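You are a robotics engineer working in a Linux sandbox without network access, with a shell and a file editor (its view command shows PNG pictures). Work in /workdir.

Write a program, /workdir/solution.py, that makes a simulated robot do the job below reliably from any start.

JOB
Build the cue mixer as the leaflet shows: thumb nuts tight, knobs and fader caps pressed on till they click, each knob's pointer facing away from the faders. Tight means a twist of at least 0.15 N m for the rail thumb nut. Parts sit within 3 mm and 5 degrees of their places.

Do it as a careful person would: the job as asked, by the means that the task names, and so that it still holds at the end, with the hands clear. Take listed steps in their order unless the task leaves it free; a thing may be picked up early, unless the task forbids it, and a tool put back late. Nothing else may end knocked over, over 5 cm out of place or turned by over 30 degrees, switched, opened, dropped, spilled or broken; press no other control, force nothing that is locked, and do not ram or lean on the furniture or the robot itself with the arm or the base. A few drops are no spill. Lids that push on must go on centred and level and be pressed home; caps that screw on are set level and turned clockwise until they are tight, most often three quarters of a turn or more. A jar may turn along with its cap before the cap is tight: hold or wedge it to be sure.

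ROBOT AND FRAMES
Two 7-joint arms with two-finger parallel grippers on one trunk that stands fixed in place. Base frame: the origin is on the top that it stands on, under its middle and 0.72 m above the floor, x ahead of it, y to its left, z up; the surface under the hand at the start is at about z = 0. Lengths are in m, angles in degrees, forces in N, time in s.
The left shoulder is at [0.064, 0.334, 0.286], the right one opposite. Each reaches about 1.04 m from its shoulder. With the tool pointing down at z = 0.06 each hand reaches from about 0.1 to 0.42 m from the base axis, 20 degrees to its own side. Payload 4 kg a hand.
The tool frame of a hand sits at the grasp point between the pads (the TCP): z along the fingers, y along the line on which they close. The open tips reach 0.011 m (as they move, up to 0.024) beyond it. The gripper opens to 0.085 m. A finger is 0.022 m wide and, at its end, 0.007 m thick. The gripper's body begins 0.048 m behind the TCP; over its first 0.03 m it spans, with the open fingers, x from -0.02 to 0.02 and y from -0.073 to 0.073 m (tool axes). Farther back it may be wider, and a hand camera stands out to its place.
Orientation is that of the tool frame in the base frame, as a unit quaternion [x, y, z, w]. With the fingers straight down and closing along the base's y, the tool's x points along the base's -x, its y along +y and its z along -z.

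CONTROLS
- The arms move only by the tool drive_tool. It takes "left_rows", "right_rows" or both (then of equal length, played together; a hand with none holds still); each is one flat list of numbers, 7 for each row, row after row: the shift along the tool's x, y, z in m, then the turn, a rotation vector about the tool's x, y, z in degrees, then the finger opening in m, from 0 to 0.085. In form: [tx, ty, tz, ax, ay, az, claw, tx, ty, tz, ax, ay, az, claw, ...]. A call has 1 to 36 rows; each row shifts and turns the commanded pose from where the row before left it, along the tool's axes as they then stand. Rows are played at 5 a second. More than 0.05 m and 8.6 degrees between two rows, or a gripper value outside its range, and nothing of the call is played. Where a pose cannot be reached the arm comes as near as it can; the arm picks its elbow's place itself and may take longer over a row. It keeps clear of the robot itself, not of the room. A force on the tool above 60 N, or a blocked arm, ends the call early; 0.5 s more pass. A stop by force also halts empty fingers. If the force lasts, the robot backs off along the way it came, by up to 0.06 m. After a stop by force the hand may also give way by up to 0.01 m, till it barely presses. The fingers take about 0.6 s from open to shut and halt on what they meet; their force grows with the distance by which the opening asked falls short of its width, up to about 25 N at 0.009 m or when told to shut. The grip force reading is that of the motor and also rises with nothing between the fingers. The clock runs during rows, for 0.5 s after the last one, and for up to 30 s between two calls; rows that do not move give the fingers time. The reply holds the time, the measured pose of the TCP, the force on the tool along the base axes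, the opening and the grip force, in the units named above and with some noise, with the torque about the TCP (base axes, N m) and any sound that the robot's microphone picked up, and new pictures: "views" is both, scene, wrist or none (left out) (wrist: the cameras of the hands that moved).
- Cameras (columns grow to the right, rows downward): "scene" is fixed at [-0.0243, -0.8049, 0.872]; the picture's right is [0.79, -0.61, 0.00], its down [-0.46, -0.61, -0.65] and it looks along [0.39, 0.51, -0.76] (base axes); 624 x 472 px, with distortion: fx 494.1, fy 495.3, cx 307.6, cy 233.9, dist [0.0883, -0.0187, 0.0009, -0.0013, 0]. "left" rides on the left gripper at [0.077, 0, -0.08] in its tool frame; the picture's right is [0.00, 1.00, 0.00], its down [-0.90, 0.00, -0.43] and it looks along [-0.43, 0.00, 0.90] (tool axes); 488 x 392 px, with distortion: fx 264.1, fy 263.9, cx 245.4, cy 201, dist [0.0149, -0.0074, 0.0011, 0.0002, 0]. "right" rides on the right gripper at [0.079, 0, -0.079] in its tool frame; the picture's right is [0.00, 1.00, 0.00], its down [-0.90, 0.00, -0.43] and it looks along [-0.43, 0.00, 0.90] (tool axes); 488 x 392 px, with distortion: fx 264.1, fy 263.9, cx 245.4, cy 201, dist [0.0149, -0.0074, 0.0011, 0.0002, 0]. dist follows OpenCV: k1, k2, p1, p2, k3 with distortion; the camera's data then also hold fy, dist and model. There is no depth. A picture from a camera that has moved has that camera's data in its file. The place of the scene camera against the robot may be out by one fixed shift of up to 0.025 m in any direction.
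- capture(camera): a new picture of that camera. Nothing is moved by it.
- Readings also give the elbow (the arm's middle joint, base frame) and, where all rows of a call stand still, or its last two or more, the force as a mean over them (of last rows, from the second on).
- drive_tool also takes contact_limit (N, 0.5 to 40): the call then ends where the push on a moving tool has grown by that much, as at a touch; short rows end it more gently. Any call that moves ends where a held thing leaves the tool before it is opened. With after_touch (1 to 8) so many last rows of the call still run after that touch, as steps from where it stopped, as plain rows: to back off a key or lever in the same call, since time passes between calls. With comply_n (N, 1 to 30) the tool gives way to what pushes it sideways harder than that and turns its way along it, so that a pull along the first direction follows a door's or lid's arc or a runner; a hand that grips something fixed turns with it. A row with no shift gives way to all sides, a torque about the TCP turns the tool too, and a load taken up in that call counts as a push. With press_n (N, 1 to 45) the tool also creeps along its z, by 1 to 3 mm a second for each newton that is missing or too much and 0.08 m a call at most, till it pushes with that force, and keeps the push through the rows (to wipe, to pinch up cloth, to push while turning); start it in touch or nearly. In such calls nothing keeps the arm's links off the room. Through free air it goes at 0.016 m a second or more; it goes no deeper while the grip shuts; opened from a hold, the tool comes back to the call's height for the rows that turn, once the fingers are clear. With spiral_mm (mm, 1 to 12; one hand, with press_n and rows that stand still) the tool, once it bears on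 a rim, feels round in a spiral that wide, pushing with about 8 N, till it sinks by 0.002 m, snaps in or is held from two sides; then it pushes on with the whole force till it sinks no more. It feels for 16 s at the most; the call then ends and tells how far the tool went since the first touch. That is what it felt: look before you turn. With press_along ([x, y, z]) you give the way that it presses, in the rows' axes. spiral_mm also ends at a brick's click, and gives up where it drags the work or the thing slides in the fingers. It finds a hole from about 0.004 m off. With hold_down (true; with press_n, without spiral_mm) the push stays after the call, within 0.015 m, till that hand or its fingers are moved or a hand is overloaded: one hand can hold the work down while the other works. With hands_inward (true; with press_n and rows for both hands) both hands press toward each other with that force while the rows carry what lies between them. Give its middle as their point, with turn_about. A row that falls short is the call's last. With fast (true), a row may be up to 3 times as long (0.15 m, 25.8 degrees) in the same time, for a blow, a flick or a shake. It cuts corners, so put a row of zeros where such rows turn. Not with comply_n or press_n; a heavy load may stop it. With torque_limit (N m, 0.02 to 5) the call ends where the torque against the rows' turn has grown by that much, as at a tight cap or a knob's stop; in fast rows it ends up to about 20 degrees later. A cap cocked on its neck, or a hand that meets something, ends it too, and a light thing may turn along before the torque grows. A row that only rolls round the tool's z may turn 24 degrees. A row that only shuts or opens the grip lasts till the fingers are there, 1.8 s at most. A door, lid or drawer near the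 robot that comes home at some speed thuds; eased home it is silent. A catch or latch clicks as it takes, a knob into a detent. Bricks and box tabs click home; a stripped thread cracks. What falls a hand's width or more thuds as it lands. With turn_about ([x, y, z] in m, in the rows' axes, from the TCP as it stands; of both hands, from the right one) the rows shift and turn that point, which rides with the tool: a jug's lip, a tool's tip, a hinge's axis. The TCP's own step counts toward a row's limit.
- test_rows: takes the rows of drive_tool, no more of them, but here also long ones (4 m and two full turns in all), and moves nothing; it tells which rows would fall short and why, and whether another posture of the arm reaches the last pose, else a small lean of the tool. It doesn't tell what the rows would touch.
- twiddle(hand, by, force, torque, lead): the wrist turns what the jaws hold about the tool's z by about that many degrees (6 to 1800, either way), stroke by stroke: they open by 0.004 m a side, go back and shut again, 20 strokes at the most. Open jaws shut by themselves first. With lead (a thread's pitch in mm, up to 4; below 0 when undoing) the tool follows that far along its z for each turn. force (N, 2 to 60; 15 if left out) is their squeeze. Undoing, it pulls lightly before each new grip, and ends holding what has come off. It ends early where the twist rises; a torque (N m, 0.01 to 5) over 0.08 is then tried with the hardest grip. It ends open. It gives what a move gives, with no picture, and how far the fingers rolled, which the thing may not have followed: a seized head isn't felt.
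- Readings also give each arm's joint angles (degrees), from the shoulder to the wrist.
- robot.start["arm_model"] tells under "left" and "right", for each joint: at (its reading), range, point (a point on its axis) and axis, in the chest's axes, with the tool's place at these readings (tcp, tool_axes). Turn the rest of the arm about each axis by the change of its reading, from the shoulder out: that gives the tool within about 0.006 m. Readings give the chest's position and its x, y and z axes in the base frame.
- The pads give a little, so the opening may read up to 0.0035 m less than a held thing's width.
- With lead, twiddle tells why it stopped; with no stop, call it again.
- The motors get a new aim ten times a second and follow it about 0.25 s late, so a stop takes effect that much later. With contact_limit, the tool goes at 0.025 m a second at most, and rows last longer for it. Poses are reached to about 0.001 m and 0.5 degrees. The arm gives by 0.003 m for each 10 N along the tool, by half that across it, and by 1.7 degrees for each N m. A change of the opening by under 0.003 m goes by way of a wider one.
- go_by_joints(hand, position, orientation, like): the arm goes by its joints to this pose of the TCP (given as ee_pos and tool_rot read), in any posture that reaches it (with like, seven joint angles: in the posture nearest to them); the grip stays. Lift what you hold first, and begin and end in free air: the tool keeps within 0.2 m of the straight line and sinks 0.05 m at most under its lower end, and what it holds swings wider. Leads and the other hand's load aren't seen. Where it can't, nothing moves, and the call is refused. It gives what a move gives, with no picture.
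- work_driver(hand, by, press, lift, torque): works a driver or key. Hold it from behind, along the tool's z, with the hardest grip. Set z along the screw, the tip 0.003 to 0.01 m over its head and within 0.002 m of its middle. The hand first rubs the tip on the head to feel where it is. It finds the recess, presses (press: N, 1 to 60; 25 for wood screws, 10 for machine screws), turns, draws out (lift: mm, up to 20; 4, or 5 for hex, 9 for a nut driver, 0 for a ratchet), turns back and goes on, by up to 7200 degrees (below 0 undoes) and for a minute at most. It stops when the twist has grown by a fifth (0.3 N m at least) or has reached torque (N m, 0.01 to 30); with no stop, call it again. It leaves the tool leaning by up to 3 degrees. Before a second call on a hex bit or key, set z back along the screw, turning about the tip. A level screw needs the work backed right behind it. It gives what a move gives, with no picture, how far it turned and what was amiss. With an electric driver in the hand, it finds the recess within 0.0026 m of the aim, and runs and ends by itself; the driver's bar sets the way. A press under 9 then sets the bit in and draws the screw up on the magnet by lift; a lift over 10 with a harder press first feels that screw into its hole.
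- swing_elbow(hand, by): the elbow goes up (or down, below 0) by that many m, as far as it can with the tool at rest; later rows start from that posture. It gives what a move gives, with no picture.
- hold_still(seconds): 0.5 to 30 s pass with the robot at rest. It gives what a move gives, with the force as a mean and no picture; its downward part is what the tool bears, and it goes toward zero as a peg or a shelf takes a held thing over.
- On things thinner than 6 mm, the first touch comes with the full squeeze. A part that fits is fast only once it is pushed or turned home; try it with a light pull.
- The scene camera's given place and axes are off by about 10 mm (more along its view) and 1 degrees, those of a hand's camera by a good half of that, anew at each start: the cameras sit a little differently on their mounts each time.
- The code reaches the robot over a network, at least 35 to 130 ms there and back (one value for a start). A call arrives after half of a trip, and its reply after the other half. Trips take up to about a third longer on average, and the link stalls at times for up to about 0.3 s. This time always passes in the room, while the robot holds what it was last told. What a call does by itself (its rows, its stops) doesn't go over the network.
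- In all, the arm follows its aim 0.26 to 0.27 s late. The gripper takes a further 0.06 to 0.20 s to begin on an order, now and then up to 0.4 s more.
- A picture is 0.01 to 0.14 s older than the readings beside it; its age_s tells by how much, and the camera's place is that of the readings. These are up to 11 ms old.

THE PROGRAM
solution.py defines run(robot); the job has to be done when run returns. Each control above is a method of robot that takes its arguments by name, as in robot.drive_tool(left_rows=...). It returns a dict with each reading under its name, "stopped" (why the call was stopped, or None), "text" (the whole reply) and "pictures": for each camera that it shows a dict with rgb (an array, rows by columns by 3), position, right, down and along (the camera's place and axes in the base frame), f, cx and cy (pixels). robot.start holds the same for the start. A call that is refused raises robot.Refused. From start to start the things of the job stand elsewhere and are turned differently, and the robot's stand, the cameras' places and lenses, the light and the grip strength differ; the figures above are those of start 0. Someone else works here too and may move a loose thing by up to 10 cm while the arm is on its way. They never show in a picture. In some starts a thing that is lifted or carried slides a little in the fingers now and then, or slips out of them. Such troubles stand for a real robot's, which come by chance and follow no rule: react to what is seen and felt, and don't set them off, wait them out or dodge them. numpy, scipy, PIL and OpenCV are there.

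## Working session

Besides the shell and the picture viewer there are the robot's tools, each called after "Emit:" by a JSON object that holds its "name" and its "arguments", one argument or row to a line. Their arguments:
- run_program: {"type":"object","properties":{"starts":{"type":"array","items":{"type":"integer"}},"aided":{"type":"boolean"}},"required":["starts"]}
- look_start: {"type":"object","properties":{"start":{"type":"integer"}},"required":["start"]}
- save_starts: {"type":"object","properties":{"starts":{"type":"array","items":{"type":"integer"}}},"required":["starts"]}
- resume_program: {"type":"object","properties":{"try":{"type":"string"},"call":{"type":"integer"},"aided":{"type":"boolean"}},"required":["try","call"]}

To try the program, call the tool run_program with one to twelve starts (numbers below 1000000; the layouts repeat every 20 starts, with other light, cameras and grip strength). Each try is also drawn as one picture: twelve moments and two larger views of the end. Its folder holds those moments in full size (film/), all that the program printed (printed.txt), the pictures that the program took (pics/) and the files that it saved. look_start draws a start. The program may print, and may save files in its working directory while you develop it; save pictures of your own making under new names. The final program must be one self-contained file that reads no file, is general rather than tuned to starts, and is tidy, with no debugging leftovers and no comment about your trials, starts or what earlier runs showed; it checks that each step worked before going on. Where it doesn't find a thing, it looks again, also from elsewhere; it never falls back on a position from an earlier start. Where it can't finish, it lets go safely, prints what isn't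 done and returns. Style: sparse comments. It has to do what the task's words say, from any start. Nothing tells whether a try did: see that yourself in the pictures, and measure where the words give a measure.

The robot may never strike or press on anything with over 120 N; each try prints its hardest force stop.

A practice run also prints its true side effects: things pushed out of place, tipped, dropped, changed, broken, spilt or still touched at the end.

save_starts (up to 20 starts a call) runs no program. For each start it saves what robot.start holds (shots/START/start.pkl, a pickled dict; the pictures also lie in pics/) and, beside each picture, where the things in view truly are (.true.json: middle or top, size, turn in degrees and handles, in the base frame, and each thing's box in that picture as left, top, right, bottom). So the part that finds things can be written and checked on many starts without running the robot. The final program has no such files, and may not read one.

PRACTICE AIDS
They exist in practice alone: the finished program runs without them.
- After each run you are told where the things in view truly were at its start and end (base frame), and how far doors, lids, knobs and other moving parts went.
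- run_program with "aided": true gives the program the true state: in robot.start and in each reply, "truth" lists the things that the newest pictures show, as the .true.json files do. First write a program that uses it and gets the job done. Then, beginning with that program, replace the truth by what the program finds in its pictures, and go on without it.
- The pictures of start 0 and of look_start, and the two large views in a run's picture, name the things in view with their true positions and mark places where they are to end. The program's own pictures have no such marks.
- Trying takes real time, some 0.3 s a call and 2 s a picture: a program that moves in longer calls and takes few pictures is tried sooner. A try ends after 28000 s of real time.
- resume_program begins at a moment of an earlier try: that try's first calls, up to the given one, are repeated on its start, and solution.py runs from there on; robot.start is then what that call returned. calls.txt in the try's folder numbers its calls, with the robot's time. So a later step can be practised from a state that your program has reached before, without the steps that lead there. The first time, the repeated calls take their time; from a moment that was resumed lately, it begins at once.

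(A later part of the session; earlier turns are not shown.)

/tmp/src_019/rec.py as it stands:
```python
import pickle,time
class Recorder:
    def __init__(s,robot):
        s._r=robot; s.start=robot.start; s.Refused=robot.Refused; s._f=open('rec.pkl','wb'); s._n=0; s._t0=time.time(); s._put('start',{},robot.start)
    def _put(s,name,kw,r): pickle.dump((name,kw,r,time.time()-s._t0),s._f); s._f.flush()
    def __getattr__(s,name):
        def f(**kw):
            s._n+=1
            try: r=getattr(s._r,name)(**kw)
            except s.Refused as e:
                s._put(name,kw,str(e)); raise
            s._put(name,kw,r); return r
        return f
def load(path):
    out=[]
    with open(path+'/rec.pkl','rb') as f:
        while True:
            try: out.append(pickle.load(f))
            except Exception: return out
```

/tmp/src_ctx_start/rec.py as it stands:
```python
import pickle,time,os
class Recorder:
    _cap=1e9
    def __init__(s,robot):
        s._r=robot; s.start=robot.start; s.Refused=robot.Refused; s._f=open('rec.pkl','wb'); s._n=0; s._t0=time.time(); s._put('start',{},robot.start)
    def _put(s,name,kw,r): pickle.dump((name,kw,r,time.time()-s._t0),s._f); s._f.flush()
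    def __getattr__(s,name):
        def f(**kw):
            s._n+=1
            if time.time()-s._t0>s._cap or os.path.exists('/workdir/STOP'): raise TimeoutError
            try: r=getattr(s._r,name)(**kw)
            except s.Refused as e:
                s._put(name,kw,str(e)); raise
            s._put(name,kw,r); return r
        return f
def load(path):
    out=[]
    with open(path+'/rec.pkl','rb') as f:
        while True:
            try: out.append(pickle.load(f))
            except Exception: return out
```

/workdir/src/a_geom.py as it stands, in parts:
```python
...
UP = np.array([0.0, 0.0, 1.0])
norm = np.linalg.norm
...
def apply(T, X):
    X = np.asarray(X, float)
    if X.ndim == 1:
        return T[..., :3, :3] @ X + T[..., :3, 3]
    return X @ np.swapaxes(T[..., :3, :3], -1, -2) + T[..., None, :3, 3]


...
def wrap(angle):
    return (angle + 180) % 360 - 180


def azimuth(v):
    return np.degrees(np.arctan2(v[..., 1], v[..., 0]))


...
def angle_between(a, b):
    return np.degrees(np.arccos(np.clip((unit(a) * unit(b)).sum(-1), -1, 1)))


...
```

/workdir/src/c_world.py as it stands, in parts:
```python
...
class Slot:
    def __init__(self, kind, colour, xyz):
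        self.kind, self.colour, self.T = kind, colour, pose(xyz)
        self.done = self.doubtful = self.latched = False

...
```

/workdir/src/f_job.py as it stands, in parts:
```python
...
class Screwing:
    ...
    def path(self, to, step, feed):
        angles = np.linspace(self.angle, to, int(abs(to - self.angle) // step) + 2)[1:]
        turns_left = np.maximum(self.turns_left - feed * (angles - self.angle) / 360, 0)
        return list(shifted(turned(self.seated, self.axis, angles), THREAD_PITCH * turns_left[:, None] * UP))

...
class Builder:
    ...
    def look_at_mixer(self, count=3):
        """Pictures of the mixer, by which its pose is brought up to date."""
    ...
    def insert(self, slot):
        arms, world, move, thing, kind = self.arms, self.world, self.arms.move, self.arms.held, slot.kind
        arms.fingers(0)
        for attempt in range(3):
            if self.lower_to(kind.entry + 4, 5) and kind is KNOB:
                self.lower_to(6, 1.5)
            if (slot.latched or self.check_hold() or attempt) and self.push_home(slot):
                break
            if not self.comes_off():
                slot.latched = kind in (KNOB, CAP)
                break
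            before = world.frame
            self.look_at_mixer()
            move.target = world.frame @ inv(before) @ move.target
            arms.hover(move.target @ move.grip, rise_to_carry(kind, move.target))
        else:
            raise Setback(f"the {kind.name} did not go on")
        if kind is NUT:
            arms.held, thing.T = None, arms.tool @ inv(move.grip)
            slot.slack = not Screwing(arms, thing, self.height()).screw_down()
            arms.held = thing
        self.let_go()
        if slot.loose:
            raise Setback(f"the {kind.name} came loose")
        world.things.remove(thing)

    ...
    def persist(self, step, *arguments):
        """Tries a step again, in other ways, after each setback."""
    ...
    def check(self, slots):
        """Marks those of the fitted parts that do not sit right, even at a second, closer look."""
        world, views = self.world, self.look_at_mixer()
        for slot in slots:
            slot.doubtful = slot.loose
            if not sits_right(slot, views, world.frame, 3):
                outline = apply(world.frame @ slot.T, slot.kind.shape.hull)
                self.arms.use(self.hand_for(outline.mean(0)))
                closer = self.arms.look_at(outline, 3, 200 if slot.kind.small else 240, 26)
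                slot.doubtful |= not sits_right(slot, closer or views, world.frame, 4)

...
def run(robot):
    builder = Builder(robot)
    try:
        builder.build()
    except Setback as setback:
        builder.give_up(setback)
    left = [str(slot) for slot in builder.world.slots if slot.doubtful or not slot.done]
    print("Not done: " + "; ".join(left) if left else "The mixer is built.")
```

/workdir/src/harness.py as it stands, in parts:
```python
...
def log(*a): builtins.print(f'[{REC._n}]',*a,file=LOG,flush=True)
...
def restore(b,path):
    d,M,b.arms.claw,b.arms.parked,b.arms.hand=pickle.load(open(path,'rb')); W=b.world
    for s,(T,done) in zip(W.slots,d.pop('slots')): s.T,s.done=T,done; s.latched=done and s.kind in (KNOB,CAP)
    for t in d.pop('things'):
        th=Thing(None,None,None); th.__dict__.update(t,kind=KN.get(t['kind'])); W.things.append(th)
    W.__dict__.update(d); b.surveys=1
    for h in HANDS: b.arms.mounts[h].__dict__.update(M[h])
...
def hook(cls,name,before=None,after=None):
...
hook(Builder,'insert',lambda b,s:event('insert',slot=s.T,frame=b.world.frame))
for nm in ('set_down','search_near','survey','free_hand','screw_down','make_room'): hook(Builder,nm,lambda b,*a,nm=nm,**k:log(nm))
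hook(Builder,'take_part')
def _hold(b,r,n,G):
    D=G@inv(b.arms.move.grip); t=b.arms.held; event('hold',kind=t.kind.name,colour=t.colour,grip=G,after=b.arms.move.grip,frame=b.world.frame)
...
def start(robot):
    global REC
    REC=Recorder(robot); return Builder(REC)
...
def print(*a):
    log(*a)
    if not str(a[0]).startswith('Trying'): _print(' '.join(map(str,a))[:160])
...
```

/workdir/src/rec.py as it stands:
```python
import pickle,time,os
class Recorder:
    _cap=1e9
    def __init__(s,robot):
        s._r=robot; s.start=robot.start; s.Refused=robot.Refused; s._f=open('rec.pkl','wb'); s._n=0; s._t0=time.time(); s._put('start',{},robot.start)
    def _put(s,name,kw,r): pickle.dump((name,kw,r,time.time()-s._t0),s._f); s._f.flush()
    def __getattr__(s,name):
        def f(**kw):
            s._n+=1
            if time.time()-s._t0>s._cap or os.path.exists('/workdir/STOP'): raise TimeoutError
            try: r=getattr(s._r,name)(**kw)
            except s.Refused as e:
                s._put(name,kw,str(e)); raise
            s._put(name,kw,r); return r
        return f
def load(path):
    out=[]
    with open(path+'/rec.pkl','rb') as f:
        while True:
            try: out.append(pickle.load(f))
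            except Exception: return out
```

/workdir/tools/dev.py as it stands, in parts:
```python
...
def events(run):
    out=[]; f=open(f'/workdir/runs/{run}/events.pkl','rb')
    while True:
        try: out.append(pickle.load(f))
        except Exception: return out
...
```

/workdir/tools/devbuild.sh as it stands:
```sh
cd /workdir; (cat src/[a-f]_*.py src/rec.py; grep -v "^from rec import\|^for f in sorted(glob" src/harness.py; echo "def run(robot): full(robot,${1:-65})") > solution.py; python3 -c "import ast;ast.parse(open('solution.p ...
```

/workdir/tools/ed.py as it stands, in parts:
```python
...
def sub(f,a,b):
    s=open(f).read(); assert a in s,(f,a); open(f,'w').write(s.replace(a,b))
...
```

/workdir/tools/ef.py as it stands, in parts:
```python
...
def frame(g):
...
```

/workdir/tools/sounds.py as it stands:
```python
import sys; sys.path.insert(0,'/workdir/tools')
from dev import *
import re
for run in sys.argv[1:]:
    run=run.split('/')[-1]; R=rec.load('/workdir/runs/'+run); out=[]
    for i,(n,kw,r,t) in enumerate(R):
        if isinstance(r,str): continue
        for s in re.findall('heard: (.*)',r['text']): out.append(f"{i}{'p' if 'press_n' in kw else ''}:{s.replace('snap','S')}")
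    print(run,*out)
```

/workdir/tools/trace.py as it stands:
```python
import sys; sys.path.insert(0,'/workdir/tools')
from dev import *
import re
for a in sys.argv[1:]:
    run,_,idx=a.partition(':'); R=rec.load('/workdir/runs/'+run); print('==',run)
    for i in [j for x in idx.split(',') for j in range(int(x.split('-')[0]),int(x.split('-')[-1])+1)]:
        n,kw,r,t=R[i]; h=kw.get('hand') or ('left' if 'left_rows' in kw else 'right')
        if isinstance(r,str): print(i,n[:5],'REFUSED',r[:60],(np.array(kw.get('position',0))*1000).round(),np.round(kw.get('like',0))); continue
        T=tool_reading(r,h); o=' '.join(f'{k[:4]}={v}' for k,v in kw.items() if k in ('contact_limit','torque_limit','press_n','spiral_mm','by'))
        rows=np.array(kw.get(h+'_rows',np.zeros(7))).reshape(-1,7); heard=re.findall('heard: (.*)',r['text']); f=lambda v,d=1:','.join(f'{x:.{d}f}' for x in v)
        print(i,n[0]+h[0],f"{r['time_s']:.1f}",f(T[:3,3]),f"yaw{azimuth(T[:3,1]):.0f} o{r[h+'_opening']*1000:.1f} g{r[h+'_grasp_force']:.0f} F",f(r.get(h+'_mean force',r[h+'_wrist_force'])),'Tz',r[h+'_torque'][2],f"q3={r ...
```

```bash
cd /workdir; cat > /tmp/e2.py <<'EOF'
exec(open('tools/ed.py').read())
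sub(F,"slot.slack = not","slot.weak = not")
sub(C,"self.done = self.doubtful = self.latched = False","self.done = self.doubtful = self.latched = self.weak = False")
sub(F,"if slot.doubtful or not slot.done]","if slot.doubtful or slot.weak or not slot.done]")
H='/workdir/src/harness.py'
sub(H,"'free_hand','screw_down','make_room'):","'free_hand','make_room','move_frame'):")
sub(H,"hook(Builder,'take_part')\n","hook(Builder,'take_part'); hook(Screwing,'screw_down',lambda s:log('screw_down'),lambda s,r,*a:log('tight',r))\n")
EOF
python3 /tmp/e2.py; python3 tools/knobs.py runs/027* | cut -c1-200 | tail -30; python3 tools/sounds.py runs/027* | cut -c1-200 | tail -14; cat tools/smoke.py
```

```text
start60 p-0 h0 est-0.2 end0 | p-0 h0 est0.8 end-1 | p0 h0 est0.2 end0 | p-0 h-1 est-0.3 end-1 | p0 h-3 est-1.3 end-2 | p- h- est-0.5 end-
start61 p0 h1 est0.5 end1 | p-0 h0 est1.9 end-2 | p- h- est0.5 end- | p-1 h-2 est-0.3 end-1 | p0 h0 est-0.5 end0 | p0 h0 est0.7 end0
start62 
start63 p-1 h-0 est0.1 end-1 | p-1 h-1 est-0.2 end-1 | p- h- est-0.2 end- | p0 h0 est-0.2 end0 | p0 h0 est-0.4 end0 | p-0 h-2 est-0.7 end-2
start64 p1 h-1 est0.2 end-1 | p-1 h-0 est0.0 end-1 | p- h- est0.5 end0 | p0 h0 est-0.2 end0 | p0 h-1 est0.2 end-1 | p-1 h-1 est-0.6 end-1
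start65 
start66 p0 h-1 est0.2 end-1 | p-0 h-1 est-0.6 end0 | p1 h0 est0.2 end-4 | p2 h1 est2.6 end-1 | p-1 h0 est-0.1 end0 | p-1 h-1 est-0.2 end-1 | p- h- est-0.0 end-
start68 p1 h0 est1.2 end-1 | p1 h-1 est2.8 end-4 | p0 h0 est-0.0 end0 | p-1 h- est-0.5 end-1 | p-0 h-2 est-0.6 end-1 | p2 h1 est0.2 end1 | p-1 h-1 est0.2 end-1
start73 p2 h1 est1.2 end0 | p-1 h-2 est-0.8 end-2 | p- h- est0.3 end- | p-0 h-1 est-0.9 end0 | p1 h2 est0.0 end1 | p1 h6 est5.2 end1
start76 p0 h-0 est0.3 end0 | p-0 h-0 est0.2 end0 | p0 h-0 est0.0 end0 | p0 h-0 est-0.3 end0 | p-0 h-0 est0.2 end0 | p- h- est-0.2 end- | p- h- est-0.0 end-
start78 p-0 h-0 est-0.5 end0 | p-1 h-1 est-0.0 end0 | p1 h-0 est-0.4 end1 | p-0 h-1 est-0.5 end0 | p0 h-0 est0.1 end0 | p- h-0 est-0.6 end1
start79 p-0 h1 est0.9 end0 | p-0 h0 est0.4 end0 | p2 h1 est0.8 end1 | p- h- est1.0 end- | p-1 h-1 est-0.7 end-1 | p1 h-0 est-0.1 end0 | p1 h-0 est1.1 end-1
027_start60 484:S 516p:S 570:S 598:S 621:S 646:S 685p:S 717p:S 755p:S 775p:S
027_start61 482:S 509p:S 530:S 557:S 580p:S 609:S 647p:S 695p:S 726p:S 759p:S
027_start62
027_start63 456:S 482:S 511:S 538:S 561:S 582:S 611p:S 631p:S 687p:S 707p:S
027_start64 558:S 679:S 699:S 733:S 754:S 782:S 830p:S 851p:S 883p:S 923p:S
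027_start65
027_start66 512p:S 545p:S 574p:S 604:pop 612:S 638:S 658:S 678:S 709p:S 747p:S 748p:pop 816p:S 840p:S 862p:S
027_start68 779p:S 804:S 825:S 863p:S 889:S 923:S 963p:S 995p:S 1027p:S 1060p:S
027_start73 530:S 555:S 575:S 603:S 623:S 649:S 675p:S 712p:S 732p:S 752p:S
027_start76 630p:S 655:S 675:S 706:S 732:S 771:S 823p:S 856p:S 878p:S 912p:S
027_start78 456:S 553:S 574p:S 600:S 621:S 647:S 691p:S 719p:S 766p:S 800p:S
027_start79 622:S 683:S 717:S 765:S 787:S 812:S 860p:S 880p:S 901p:S 921p:S
"""Kinematic fake robot: goes where it is told, shows the nearest recorded picture."""
import sys,os,runpy,pickle,copy,numpy as np
from scipy.spatial.transform import Rotation as Ro
os.makedirs('/tmp/smoke',exist_ok=True); os.chdir('/tmp/smoke')
f=open('/workdir/runs/%s/rec.pkl'%(sys.argv[1] if len(sys.argv)>1 else '025_start55'),'rb'); R=[]
for i in range(230):
    try: R.append(pickle.load(f))
    except EOFError: break
N=int(sys.argv[2]) if len(sys.argv)>2 else 110
class Done(BaseException): pass
class Robot:
    class Refused(Exception): pass
    def __init__(s): s.start=R[0][2]; s.r=dict(s.start,pictures={},stopped=None,text=''); s.n=0
    def tick(s):
        s.n+=1; s.r=dict(s.r,pictures={})
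        if s.n>N: raise Done
    def go_by_joints(s,hand,position,orientation,like):
        s.tick()
        if s.n%23==0: s.r[hand+'_joint angles']=list(like); raise s.Refused('no way')
        s.r.update({hand+'_ee_pos':position,hand+'_tool_rot':orientation,hand+'_joint angles':like}); return s.r
    def drive_tool(s,views=None,**k):
        s.tick(); h='left' if 'left_rows' in k else 'right'; p=np.array(s.r[h+'_ee_pos']); q=Ro.from_quat(s.r[h+'_tool_rot'])
        for row in np.reshape(k[h+'_rows'],(-1,7)):
            assert k.get('fast') or np.linalg.norm(row[:3])<.05 and np.linalg.norm(row[3:6])<8.6,row
            p=p+q.apply(row[:3]); q=q*Ro.from_rotvec(row[3:6],degrees=True)
        s.r.update({h+'_ee_pos':list(p),h+'_tool_rot':list(q.as_quat()),h+'_opening':row[6]})
        if views:
            b=min((r for _,_,r,_ in R[1:] if not isinstance(r,str) and h in r['pictures']),key=lambda r:np.linalg.norm(r[h+'_ee_pos']-p)+.1*(Ro.from_quat(r[h+'_tool_rot']).inv()*q).magnitude())
            s.r.update({k:v for k,v in b.items() if k.startswith(h) or k=='pictures'})
        return s.r
try: runpy.run_path('/workdir/solution.py')['run'](Robot())
except Done: print('smoke ok')
```

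```bash
cd /workdir; sed -n '/^\[5[0-9][0-9]\]/,/^\[62[0-9]\]/p' runs/027_start66/log.txt | cut -c1-140 | head -40; python3 tools/trace.py 027_start66:568-578,741-752 | cut -c1-170; python3 tools/trace.py 027_start68:798-806 | cut -c1-170; grep -n DOUBT runs/027*/log.txt | cut -c1-170; cat tools/knobs.py
```

```text
[514] push True calls 5 h -0.9
[516] DONE red knob at (-66, 57) 1374.0 real 2022
[526] inspect blue True fader cap [245. 178.   7.] 0
[532] inspect blue True knob [147. 229.   9.] 0
[532] pick right lean 0 open 12 to [450. 273.  52.]
[546] push True calls 4 h -6.1
[548] DONE blue knob at (-22, 57) 1449.2 real 2097
[554] inspect black True fader cap [196. 186.   7.] 0
[560] inspect black True knob [427. 175.   9.] 0
[560] pick right lean 0 open 12 to [406. 275.  52.]
[575] push True calls 6 h -5.1
[577] DONE black knob at (22, 57) 1511.0 real 2171
[588] mixer [429.72 330.8 ] 177.92
[588] DOUBT 3 black knob at (22, 57) 0.9 [-0.27  0.23  0.3 ] 9.9
[594] DOUBT 4 black knob at (22, 57) 0.78 [-0.3   0.49  0.39] 8.9
[600] inspect black True knob [406. 274.  52.] 0
[600] pick left lean 0 open 12 to [406. 275.  52.]
[610] hold True [-0.3 -0.  -3.1] 2.6 0
[613] push True calls 3 h -1.8
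[615] DONE black knob at (22, 57) 1592.0 real 2249
[621] mixer [429.65 330.54] 177.91
== 027_start66
568 dr 1497.4 406.0,273.6,81.0 yaw0 o18.3 g20 F -0.1,-1.8,1.0 Tz 0.0 q3=-2 cont=3.5 row 7: the force on the tool changed by as much as was asked 
569 dr 1498.2 406.0,273.7,81.2 yaw0 o18.3 g20 F 0.1,-1.5,0.1 Tz 0.02 q3=-2   PIC
570 dr 1499.2 406.1,274.7,81.8 yaw0 o18.3 g19 F 0.2,-2.2,1.1 Tz 0.0 q3=-2 cont=3.5  
571 dr 1500.6 405.7,275.2,81.3 yaw0 o18.3 g19 F 0.4,-0.9,-0.8 Tz -0.01 q3=-2 cont=3.5 row 4: the force on the tool changed by as much as was asked 
572 dr 1503.6 405.8,275.0,74.6 yaw0 o18.3 g20 F 0.2,-2.4,5.2 Tz 0.02 q3=-2 pres=8 spir=4 row 4: it sank and bears again, or is held from two sides 
573 dr 1505.0 405.9,275.1,74.8 yaw0 o18.3 g20 F 0.0,-0.8,1.7 Tz -0.01 q3=-2 pres=1.5  
574 dr 1506.7 405.9,276.2,67.1 yaw0 o18.2 g20 F -2.2,-4.1,11.1 Tz 0.03 q3=-2 pres=18 snap  
575 dr 1508.1 405.9,276.2,67.1 yaw0 o18.2 g20 F 0.1,1.4,4.1 Tz 0.02 q3=-2 pres=1.5  
576 dr 1509.6 405.7,274.7,66.0 yaw0 o26.2 g0 F 0.1,0.3,0.6 Tz -0.03 q3=-2   
577 dr 1511.0 404.3,275.3,107.1 yaw0 o26.2 g0 F 0.1,-0.6,-0.7 Tz -0.01 q3=-2   
578 gr 1513.3 356.2,187.6,146.7 yaw0 o26.2 g0 F 0.2,0.7,1.1 Tz 0.02 q3=-2   
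741 dl 1875.1 540.7,317.4,272.6 yaw170 o15.9 g12 F 0.1,0.1,0.1 Tz -0.01 q3=-2   PIC
742 gl 1878.3 453.2,373.8,104.6 yaw178 o15.9 g12 F 0.5,0.0,0.3 Tz 0.03 q3=-0   
743 dl 1879.9 454.0,373.5,81.0 yaw178 o15.9 g12 F 0.7,0.3,0.0 Tz -0.03 q3=0 cont=3.5  
744 dl 1880.7 454.3,373.6,81.4 yaw178 o15.9 g12 F -0.1,-0.2,0.0 Tz -0.01 q3=0   PIC
745 dl 1881.5 453.4,373.9,80.7 yaw178 o15.9 g12 F -0.4,-0.5,0.3 Tz -0.02 q3=0 cont=3.5  
746 dl 1884.7 453.2,373.6,69.8 yaw178 o15.9 g12 F 0.1,0.9,0.6 Tz -0.01 q3=1 cont=3.5 row 13: the force on the tool changed by as much as was asked 
747 dl 1886.5 453.4,373.9,66.2 yaw178 o15.9 g12 F -4.7,1.0,14.9 Tz 0.03 q3=1 pres=18 snap  
748 dl 1887.8 453.7,373.4,66.4 yaw178 o15.9 g12 F -1.0,1.1,3.0 Tz 0.0 q3=1 pres=1.5 pop  
749 dl 1891.2 453.6,373.5,86.3 yaw178 o15.9 g12 F -0.5,0.1,-0.3 Tz -0.02 q3=-0 cont=8  
750 dl 1892.3 454.0,373.6,104.7 yaw178 o15.9 g12 F 0.3,-0.2,-0.6 Tz -0.01 q3=-1   
751 gl 1897.5 461.4,509.0,223.4 yaw170 o15.9 g12 F 0.1,-0.2,-0.2 Tz -0.03 q3=-3   
752 dl 1898.3 461.3,509.0,223.5 yaw170 o15.9 g12 F -0.0,-0.1,-0.2 Tz -0.04 q3=-3   PIC
== 027_start68
798 gl 1871.0 252.4,380.8,106.1 yaw-18 o18.3 g16 F -0.5,0.2,-0.3 Tz 0.0 q3=0   
799 dl 1872.0 252.4,380.9,106.0 yaw-18 o18.3 g40 F -0.2,0.1,0.0 Tz -0.02 q3=-0   
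800 dl 1873.4 251.8,380.1,86.6 yaw-18 o18.3 g39 F -0.9,0.1,-0.1 Tz -0.01 q3=-1 cont=3.5  
801 dl 1875.7 252.5,381.2,78.6 yaw-18 o18.3 g40 F -0.8,1.6,-0.1 Tz 0.01 q3=-1 cont=3.5 row 7: the force on the tool changed by as much as was asked 
802 dl 1876.4 252.2,381.2,78.6 yaw-18 o18.3 g39 F 1.0,1.5,-0.5 Tz 0.02 q3=-1   PIC
803 dl 1877.3 252.2,380.9,78.6 yaw-18 o18.3 g40 F 1.2,5.3,-0.6 Tz 0.0 q3=-1 cont=3.5  
804 dl 1879.4 252.3,381.3,72.5 yaw-18 o18.3 g40 F -1.4,5.5,-4.1 Tz -0.04 q3=-2 cont=3.5 snap row 8: the force on the tool changed by as much as was asked 
805 dl 1880.8 252.2,381.4,72.4 yaw-18 o18.3 g40 F 0.2,5.5,1.9 Tz -0.04 q3=-2 pres=1.5  
806 dl 1882.4 252.0,381.1,72.3 yaw-18 o26.7 g0 F 0.4,-0.1,-0.2 Tz 0.05 q3=-2   
runs/027_start66/log.txt:23:[151] DOUBT 3 cream strip at (-66, 0) 0.58 [-0.26  0.31  3.79] 1.0
runs/027_start66/log.txt:24:[157] DOUBT 4 cream strip at (-66, 0) 0.35 [-0.14 -0.49  3.76] 0.8
runs/027_start66/log.txt:87:[588] DOUBT 3 black knob at (22, 57) 0.9 [-0.27  0.23  0.3 ] 9.9
runs/027_start66/log.txt:88:[594] DOUBT 4 black knob at (22, 57) 0.78 [-0.3   0.49  0.39] 8.9
runs/027_start68/log.txt:87:[836] DOUBT 3 red knob at (-66, 57) 0.83 [ 0.38 -0.37  0.4 ] 4.4
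import sys; sys.path.insert(0,'/workdir/tools')
from dev import *
# for each knob hold: truth yaw minus (expected, corrected) yaw, and the final error
for run in sys.argv[1:]:
    run=run.split('/')[-1]; R=rec.load('/workdir/runs/'+run); out=[]
    def truth(n,at,name,d=8):
        L=[x for x in R[n][2].get('truth',[]) if name in x['name'] and norm(np.array(x['centre'])[:2]*1000-at[:2])<d] if not isinstance(R[n][2],str) else []
        return L[0] if L else None
    for e in events(run):
        if e['tag']=='pick' and e['kind']=='knob': t=truth(e['n'],e['T'][:3,3],'knob'); p=t and wrap(t['yaw']-azimuth(e['T'][:3,0]))
        if e['tag']=='pick': h=e['hand']
        if e['tag']=='hold' and e['kind']=='knob':
            tool=tool_reading(R[e['n']][2],h); a,b=tool@inv(e['grip']),tool@inv(e['after']); t=truth(e['n'],a[:3,3],'knob')
            fin=[(truth(n,a[:3,3],'knob'),truth(n,a[:3,3],'frame',200)) for n in range(e['n']+3,len(R))]; fin=[wrap(k['yaw']-f['yaw']) for k,f in fin if k and f]
            f=lambda v:'-' if v is None else f'{v:.0f}'
            out.append(f"p{f(p)} h{f(t and wrap(t['yaw']-azimuth(a[:3,0])))} est{wrap(azimuth(b[:3,0])-azimuth(a[:3,0])):.1f} end{f(fin[0] if fin else None)}")
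    print(run[4:],' | '.join(out))
```

```bash
cd /workdir; cat > tools/sits.py <<'EOF'
import sys; sys.path.insert(0,'/workdir/tools')
from dev import *
for run in sys.argv[1:]:
    run=run.split('/')[-1]; R=rec.load('/workdir/runs/'+run); out=[]; frame=None
    def truth(n,at,name,d=8):
        for m in range(n,n-8,-1):
            L=[x for x in R[m][2].get('truth',[]) if name in x['name'] and norm(np.array(x['centre'])[:2]*1000-at[:2])<d] if not isinstance(R[m][2],str) else []
            if L: return L[0]
    for e in events(run):
        if e['tag']=='insert': frame=e['frame']
        if e['tag']=='sits' and 'knob' in e['slot']:
            at=apply(frame,np.r_[eval(e['slot'].split(' at ')[1]),52.]); k,f=truth(e['n'],at,'knob'),truth(e['n'],at,'frame',200)
            if k and f: out.append(f"{e['slot'][:3]} {azimuth(e['D'][:3,0]):.1f}/{wrap(k['yaw']-azimuth(frame[:3,0])):.1f} t{angle_between(e['D'][:3,2],UP):.0f}/{k['tilt']}")
    print(run[9:],' | '.join(out))
EOF
python3 tools/sits.py runs/027* | cut -c1-250; grep -n "def sits_right" -A22 src/c_world.py; grep -n "def aligned_pointer" -A25 src/c_world.py;  grep -n "def pose_in_hand" -A32 src/c_world.py
```

```text
60 red 0.5/0.3 t0/0 | blu -0.3/-0.7 t0/0 | bla 0.3/0.3 t0/0 | red 0.2/-0.7 t0/0 | blu -1.8/-1.7 t0/0
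61 red 1.1/1.1 t0/0 | blu 0.2/-1.9 t0/0 | red -0.8/-0.8 t0/0 | blu 0.6/0.2 t0/0 | bla 0.1/0.2 t0/0
62 
63 red -0.9/-0.5 t0/0 | blu -1.1/-0.5 t0/0 | red 0.7/0.4 t0/0 | blu -0.5/0.4 t0/0 | bla -1.2/-0.6 t0/0
64 red 0.4/-0.5 t0/0 | blu -0.2/-0.5 t0/0 | red -1.4/0.4 t0/0 | blu -0.4/-0.6 t0/0 | bla -0.8/-0.6 t0/0
65 
66 red -2.0/-0.9 t0/0 | blu -1.7/0.1 t0/0 | bla -9.9/-8.9 t0/0 | bla -8.9/-8.9 t0/0 | red -0.2/-0.9 t0/0 | blu -0.2/0.1 t0/0 | bla -1.1/-0.9 t0/0 | red -0.3/0.1 t0/0 | blu -2.8/-0.9 t0/0
68 red -4.4/-3.7 t0/0 | red -3.5/-3.7 t0/0 | blu 1.0/0.3 t0/0 | red -1.2/-0.7 t0/0 | blu 3.0/1.3 t0/0 | bla -0.5/-0.7 t0/0
73 red -0.3/0.3 t0/0 | blu -2.7/-1.7 t0/0 | red 0.5/0.4 t0/0 | blu 1.3/1.4 t0/0 | bla 1.7/1.4 t0/0
76 red 0.8/-0.3 t0/0 | blu -2.0/-0.3 t0/0 | bla -0.5/-0.3 t0/0 | red -0.8/-0.3 t0/0 | blu -0.8/-0.3 t0/0
78 red -1.2/-0.4 t0/0 | blu -2.0/-0.4 t0/0 | bla 0.7/0.6 t0/0 | red 0.0/-0.3 t0/0 | blu -0.2/-0.3 t0/0 | bla 0.7/0.7 t0/0
79 red -0.2/0.0 t0/0 | blu 0.7/1.0 t0/0 | red -0.1/-1.1 t0/0 | blu 1.1/-0.1 t0/0 | bla -0.8/-1.1 t0/0
321:def sits_right(slot, views, frame, degrees):
322-    shape, goal = slot.kind.shape, frame @ slot.T
323-    T, quality = refine(shape, TINTS[slot.colour], views, goal, (2, 2, 1.5, 1.5), (3, 3, 3, 0.3, 0.3, 0.3))
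324-    if slot.kind is KNOB:
325-        T = aligned_pointer(slot.colour, views, T)[0]
326-    there = quality * colour_match(shape, slot.colour, views, T) > (0.52 if slot.kind is RAIL else 0.27)
327-    off = norm(apply(T - goal, shape.hull), axis=1).max()
328-    return there and off < (3 if slot.kind.small else 4) and turn_between(T, goal) < degrees
329-
330-
331-def settled(kind, T):
332-    """The pose without the small errors that resting flat on the table or a board rules out."""
333-    up = T[2, :3]
334-    rests = [UP, -UP] + ([unit(up * [1, 1, 0])] if kind.round else list(heading([0, 90, 180, 270])))
335-    rest = max(rests, key=lambda r: r @ up)
336-    if angle_between(rest, up) < (9 if kind.small else 1.5):
337-        T = nudged(T, np.r_[0, 0, 0, unit(np.cross(rest, up)) * angle_between(rest, up)])
338-        foot = apply(T, kind.shape.solid)[:, 2].min()
339-        for ground in (0, BOARD):
340-            if abs(foot - ground) < 2:
341-                T = shifted(T, (ground - foot) * UP)
342-    return T
343-
192:def aligned_pointer(colour, views, T):
193-    """The knob's pose turned so that its y lies on the stripe over its top and side, and how clear that stripe is."""
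194-    m, turns, total = POINTER.marks, T @ pose(yaw=np.arange(0, 360, 3.0)), 0.0
195-    for view in views:
196-        on, a, b = (log_colour(view.sample(view.project(apply(turns, m[:, :3] + [s, 0, 0]))).min(2)) for s in (0, 2.3, -2.3))
197-        facing = (unit(apply(inv(turns), view.eye)[:, None] - m[:, :3]) * m[:, 6:9]).sum(2) > 0.3
198-        total += (np.tanh((on - np.maximum(a, b)) / 0.2).clip(-0.2) * facing).mean(1) / len(views)
199-    total = ndimage.gaussian_filter1d(total, 1, mode="wrap")
200-    T = turns[total.argmax()]
201-    stripe, aside = (POINTER_EDGES, 1.2) if len(views) == 1 else (POINTER, 0.1)
202-    fit = refine(stripe, TINTS[colour], views, T, (2, 1.5, 1.5), (aside, aside, 0.3, 0.1, 0.1, 20), T)[0]
203-    return T @ pose(yaw=azimuth(T[:3, :3].T @ fit[:3, 0])), total.max()
204-
205-
206-def markings(kind, views, T):
207-    """Evidence that the part's printed side and ends are the way round that T has them."""
208-    if kind is KNOB:
209-        angles = np.arange(0, 360, 4.0)
210-        spokes = heading(angles + 90)[:, None] * np.linspace(2, 7, 7)[:, None] + 9.2 * UP
211-        contrast, seen = line_contrast(views, T, spokes, 2.6 * heading(angles))
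212-        return seen * np.tanh((contrast.max() - 0.07) / 0.07)
213-    if kind is CAP:
214-        contrast, seen = line_contrast(views, T, grid(np.linspace(-5, 5, 7), [0], [7.2])[None], 2.6 * heading([90]))
215-        return seen * np.tanh((contrast[0] - 0.05) / 0.07)
216-    if kind is STRIP:
217-        slot = grid([0], np.r_[-68:-53:2, -40:-26:2], [6.7])
306:def pose_in_hand(thing, view, T):
307-    """The pose of a held part that may have slid in the fingers, or None if it does not show there."""
308-    kind, best = thing.kind, (0.45 + 0.35 * (thing.kind is KNOB), None)
309-    free = (0.1, 0.3, 4, 0.1, 0.1, 0.1) if kind.small else (1.5, 0.4, 4, 0.3, 4, 0.5)
310-    for drop in np.arange(-1.5, 10, 1.5):
311-        S, quality = refine(kind.shape, TINTS[thing.colour], [view], shifted(T, -drop * UP),
312-                            (2, 2, 1.5) if kind.small else (5, 3, 2, 1.5, 1.5), free, view.tool)
313-        if kind is KNOB:
314-            S, stripe = aligned_pointer(thing.colour, [view], S)
315-            quality = (quality + stripe) * (stripe > 0.3)
316-        slide = S[:3, 3] - T[:3, 3]
317-        best = max(best, (quality - 0.015 * norm(slide), T if kind is RAIL and slide[2] > 2 else S), key=lambda fit: fit[0])
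318-    return best[1]
319-
320-
321-def sits_right(slot, views, frame, degrees):
322-    shape, goal = slot.kind.shape, frame @ slot.T
323-    T, quality = refine(shape, TINTS[slot.colour], views, goal, (2, 2, 1.5, 1.5), (3, 3, 3, 0.3, 0.3, 0.3))
324-    if slot.kind is KNOB:
325-        T = aligned_pointer(slot.colour, views, T)[0]
326-    there = quality * colour_match(shape, slot.colour, views, T) > (0.52 if slot.kind is RAIL else 0.27)
327-    off = norm(apply(T - goal, shape.hull), axis=1).max()
328-    return there and off < (3 if slot.kind.small else 4) and turn_between(T, goal) < degrees
329-
330-
331-def settled(kind, T):
332-    """The pose without the small errors that resting flat on the table or a board rules out."""
333-    up = T[2, :3]
334-    rests = [UP, -UP] + ([unit(up * [1, 1, 0])] if kind.round else list(heading([0, 90, 180, 270])))
335-    rest = max(rests, key=lambda r: r @ up)
336-    if angle_between(rest, up) < (9 if kind.small else 1.5):
337-        T = nudged(T, np.r_[0, 0, 0, unit(np.cross(rest, up)) * angle_between(rest, up)])
338-        foot = apply(T, kind.shape.solid)[:, 2].min()
```

```bash
cd /workdir; sed -i 's/closer or views, world.frame, 4)/closer or views, world.frame, 3.5)/' src/f_job.py; bash tools/devbuild.sh 75; time python3 tools/smoke.py 027_start65 130 2>&1 | tail -5; ls runs/027_start66 | grep state | sort -V | head -12 | tr '\n' ' '; cat > /tmp/stub66.py <<'EOF'
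import sys; sys.path.insert(0,'/workdir/src')
import harness
from harness import *
def run(robot):
    b=start(robot); restore(b,STATE)
    s=[s for s in b.world.slots if not s.done][0]
    b.persist(b.fit,s); b.look_at_mixer(1); print(s.weak)
EOF
```

```text
  2178  12927 108144 solution.py
smoke ok
state61.pkl state83.pkl state111.pkl state128.pkl state145.pkl state172.pkl state195.pkl state213.pkl state281.pkl state362.pkl state418.pkl state477.pkl 
real	0m19.486s
user	0m20.108s
sys	0m0.303s
```

```bash
cd /workdir; sed "s#STATE#'/workdir/runs/027_start66/state213.pkl'#" /tmp/stub66.py > solution.py
```

```text
(no output)
```

Emit:
{"name": "resume_program", "arguments": {
  "try": "027_start66",
  "call": 213,
  "aided": true
}}

```text
start 66: the program ran to its end; ended at 752 s after 82 calls; force stops 0; side effects: none; picture: runs/033_start66/film.png
truly, at the start (base frame, m): mixer frame middle [0.43, 0.33, 0.03], turned 178.0 degrees; vocal strip middle [0.37, 0.576, 0.031], turned -90.0 degrees; drum strip middle [0.37, 0.508, 0.031], turned -90.0 degrees; master strip middle [0.37, 0.644, 0.031], turned -90.0 degrees; clamp rail middle [0.434, -0.005, 0.021], turned -90.0 degrees; clamp rail middle [0.474, -0.005, 0.021], turned -90.0 degrees; rail thumb nut middle [0.557, 0.174, 0.008], turned -6.0 degrees; rail thumb nut middle [0.595, 0.27, 0.008], turned -170.0 degrees; rail thumb nut middle [0.312, 0.195, 0.008], turned -177.0 degrees; rail thumb nut middle [0.41, -0.196, 0.008], turned -9.0 degrees; vocal knob middle [0.158, 0.061, 0.009], turned 57.0 degrees; guitar knob middle [0.147, 0.228, 0.009], turned 63.0 degrees; drum knob middle [0.427, 0.175, 0.009], turned 10.0 degrees; vocal knob middle [0.276, -0.041, 0.018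], turned 142.0 degrees; guitar knob middle [0.237, 0.134, 0.009], turned 146.0 degrees; drum knob middle [0.303, -0.167, 0.009], turned -150.0 degrees
truly, at the end (base frame, m): mixer frame middle [0.43, 0.33, 0.03], turned 178.0 degrees; vocal strip middle [0.496, 0.327, 0.034], turned 178.0 degrees; guitar strip middle [0.452, 0.329, 0.034], turned 178.0 degrees; drum strip middle [0.408, 0.331, 0.034], turned 178.0 degrees; master strip middle [0.364, 0.332, 0.034], turned 178.0 degrees; clamp rail middle [0.427, 0.248, 0.046], turned -3.0 degrees; clamp rail middle [0.434, 0.412, 0.046], turned -2.0 degrees; rail thumb nut middle [0.531, 0.244, 0.057], turned 2.0 degrees; rail thumb nut middle [0.595, 0.27, 0.008], turned -170.0 degrees; rail thumb nut middle [0.312, 0.195, 0.008], turned -177.0 degrees; vocal knob middle [0.158, 0.061, 0.009], turned 57.0 degrees; guitar knob middle [0.147, 0.228, 0.009], turned 63.0 degrees; drum knob middle [0.427, 0.175, 0.009], turned 10.0 degrees; vocal knob middle [0.276, -0.041, 0.018], turned 142.0 degrees; guitar knob middle [0.237, 0.134, 0.009], turned 146.0 degrees; drum knob middle [0.303, -0.167, 0.009], turned -150.0 degrees
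False
```

```bash
cd /workdir; cat runs/033_start66/log.txt | cut -c1-150; python3 tools/nuts.py runs/033_start66; bash tools/devbuild.sh 75
```

```text
[8] inspect brass True thumb nut [556. 174.   8.] 0
[8] pick left lean 0 open 12 to [531. 244.  58.]
[17] hold False [-0. -0.  0.] -0.0 0
[25] mixer [430.09 330.61] 177.71
[30] push True calls 2 h 6.3
[30] screw_down
[77] tight True
[79] DONE brass thumb nut at (-104, 82) 746.3 real 1350
[82] mixer [430.07 330.41] 177.7
[82] False
66 30 l lean0 g[12, 19] F4 114s 252 99! F1! F1! F30 F79(-0.07) F30 F79(0.03) F19! n=17
  2178  12927 108144 solution.py
```

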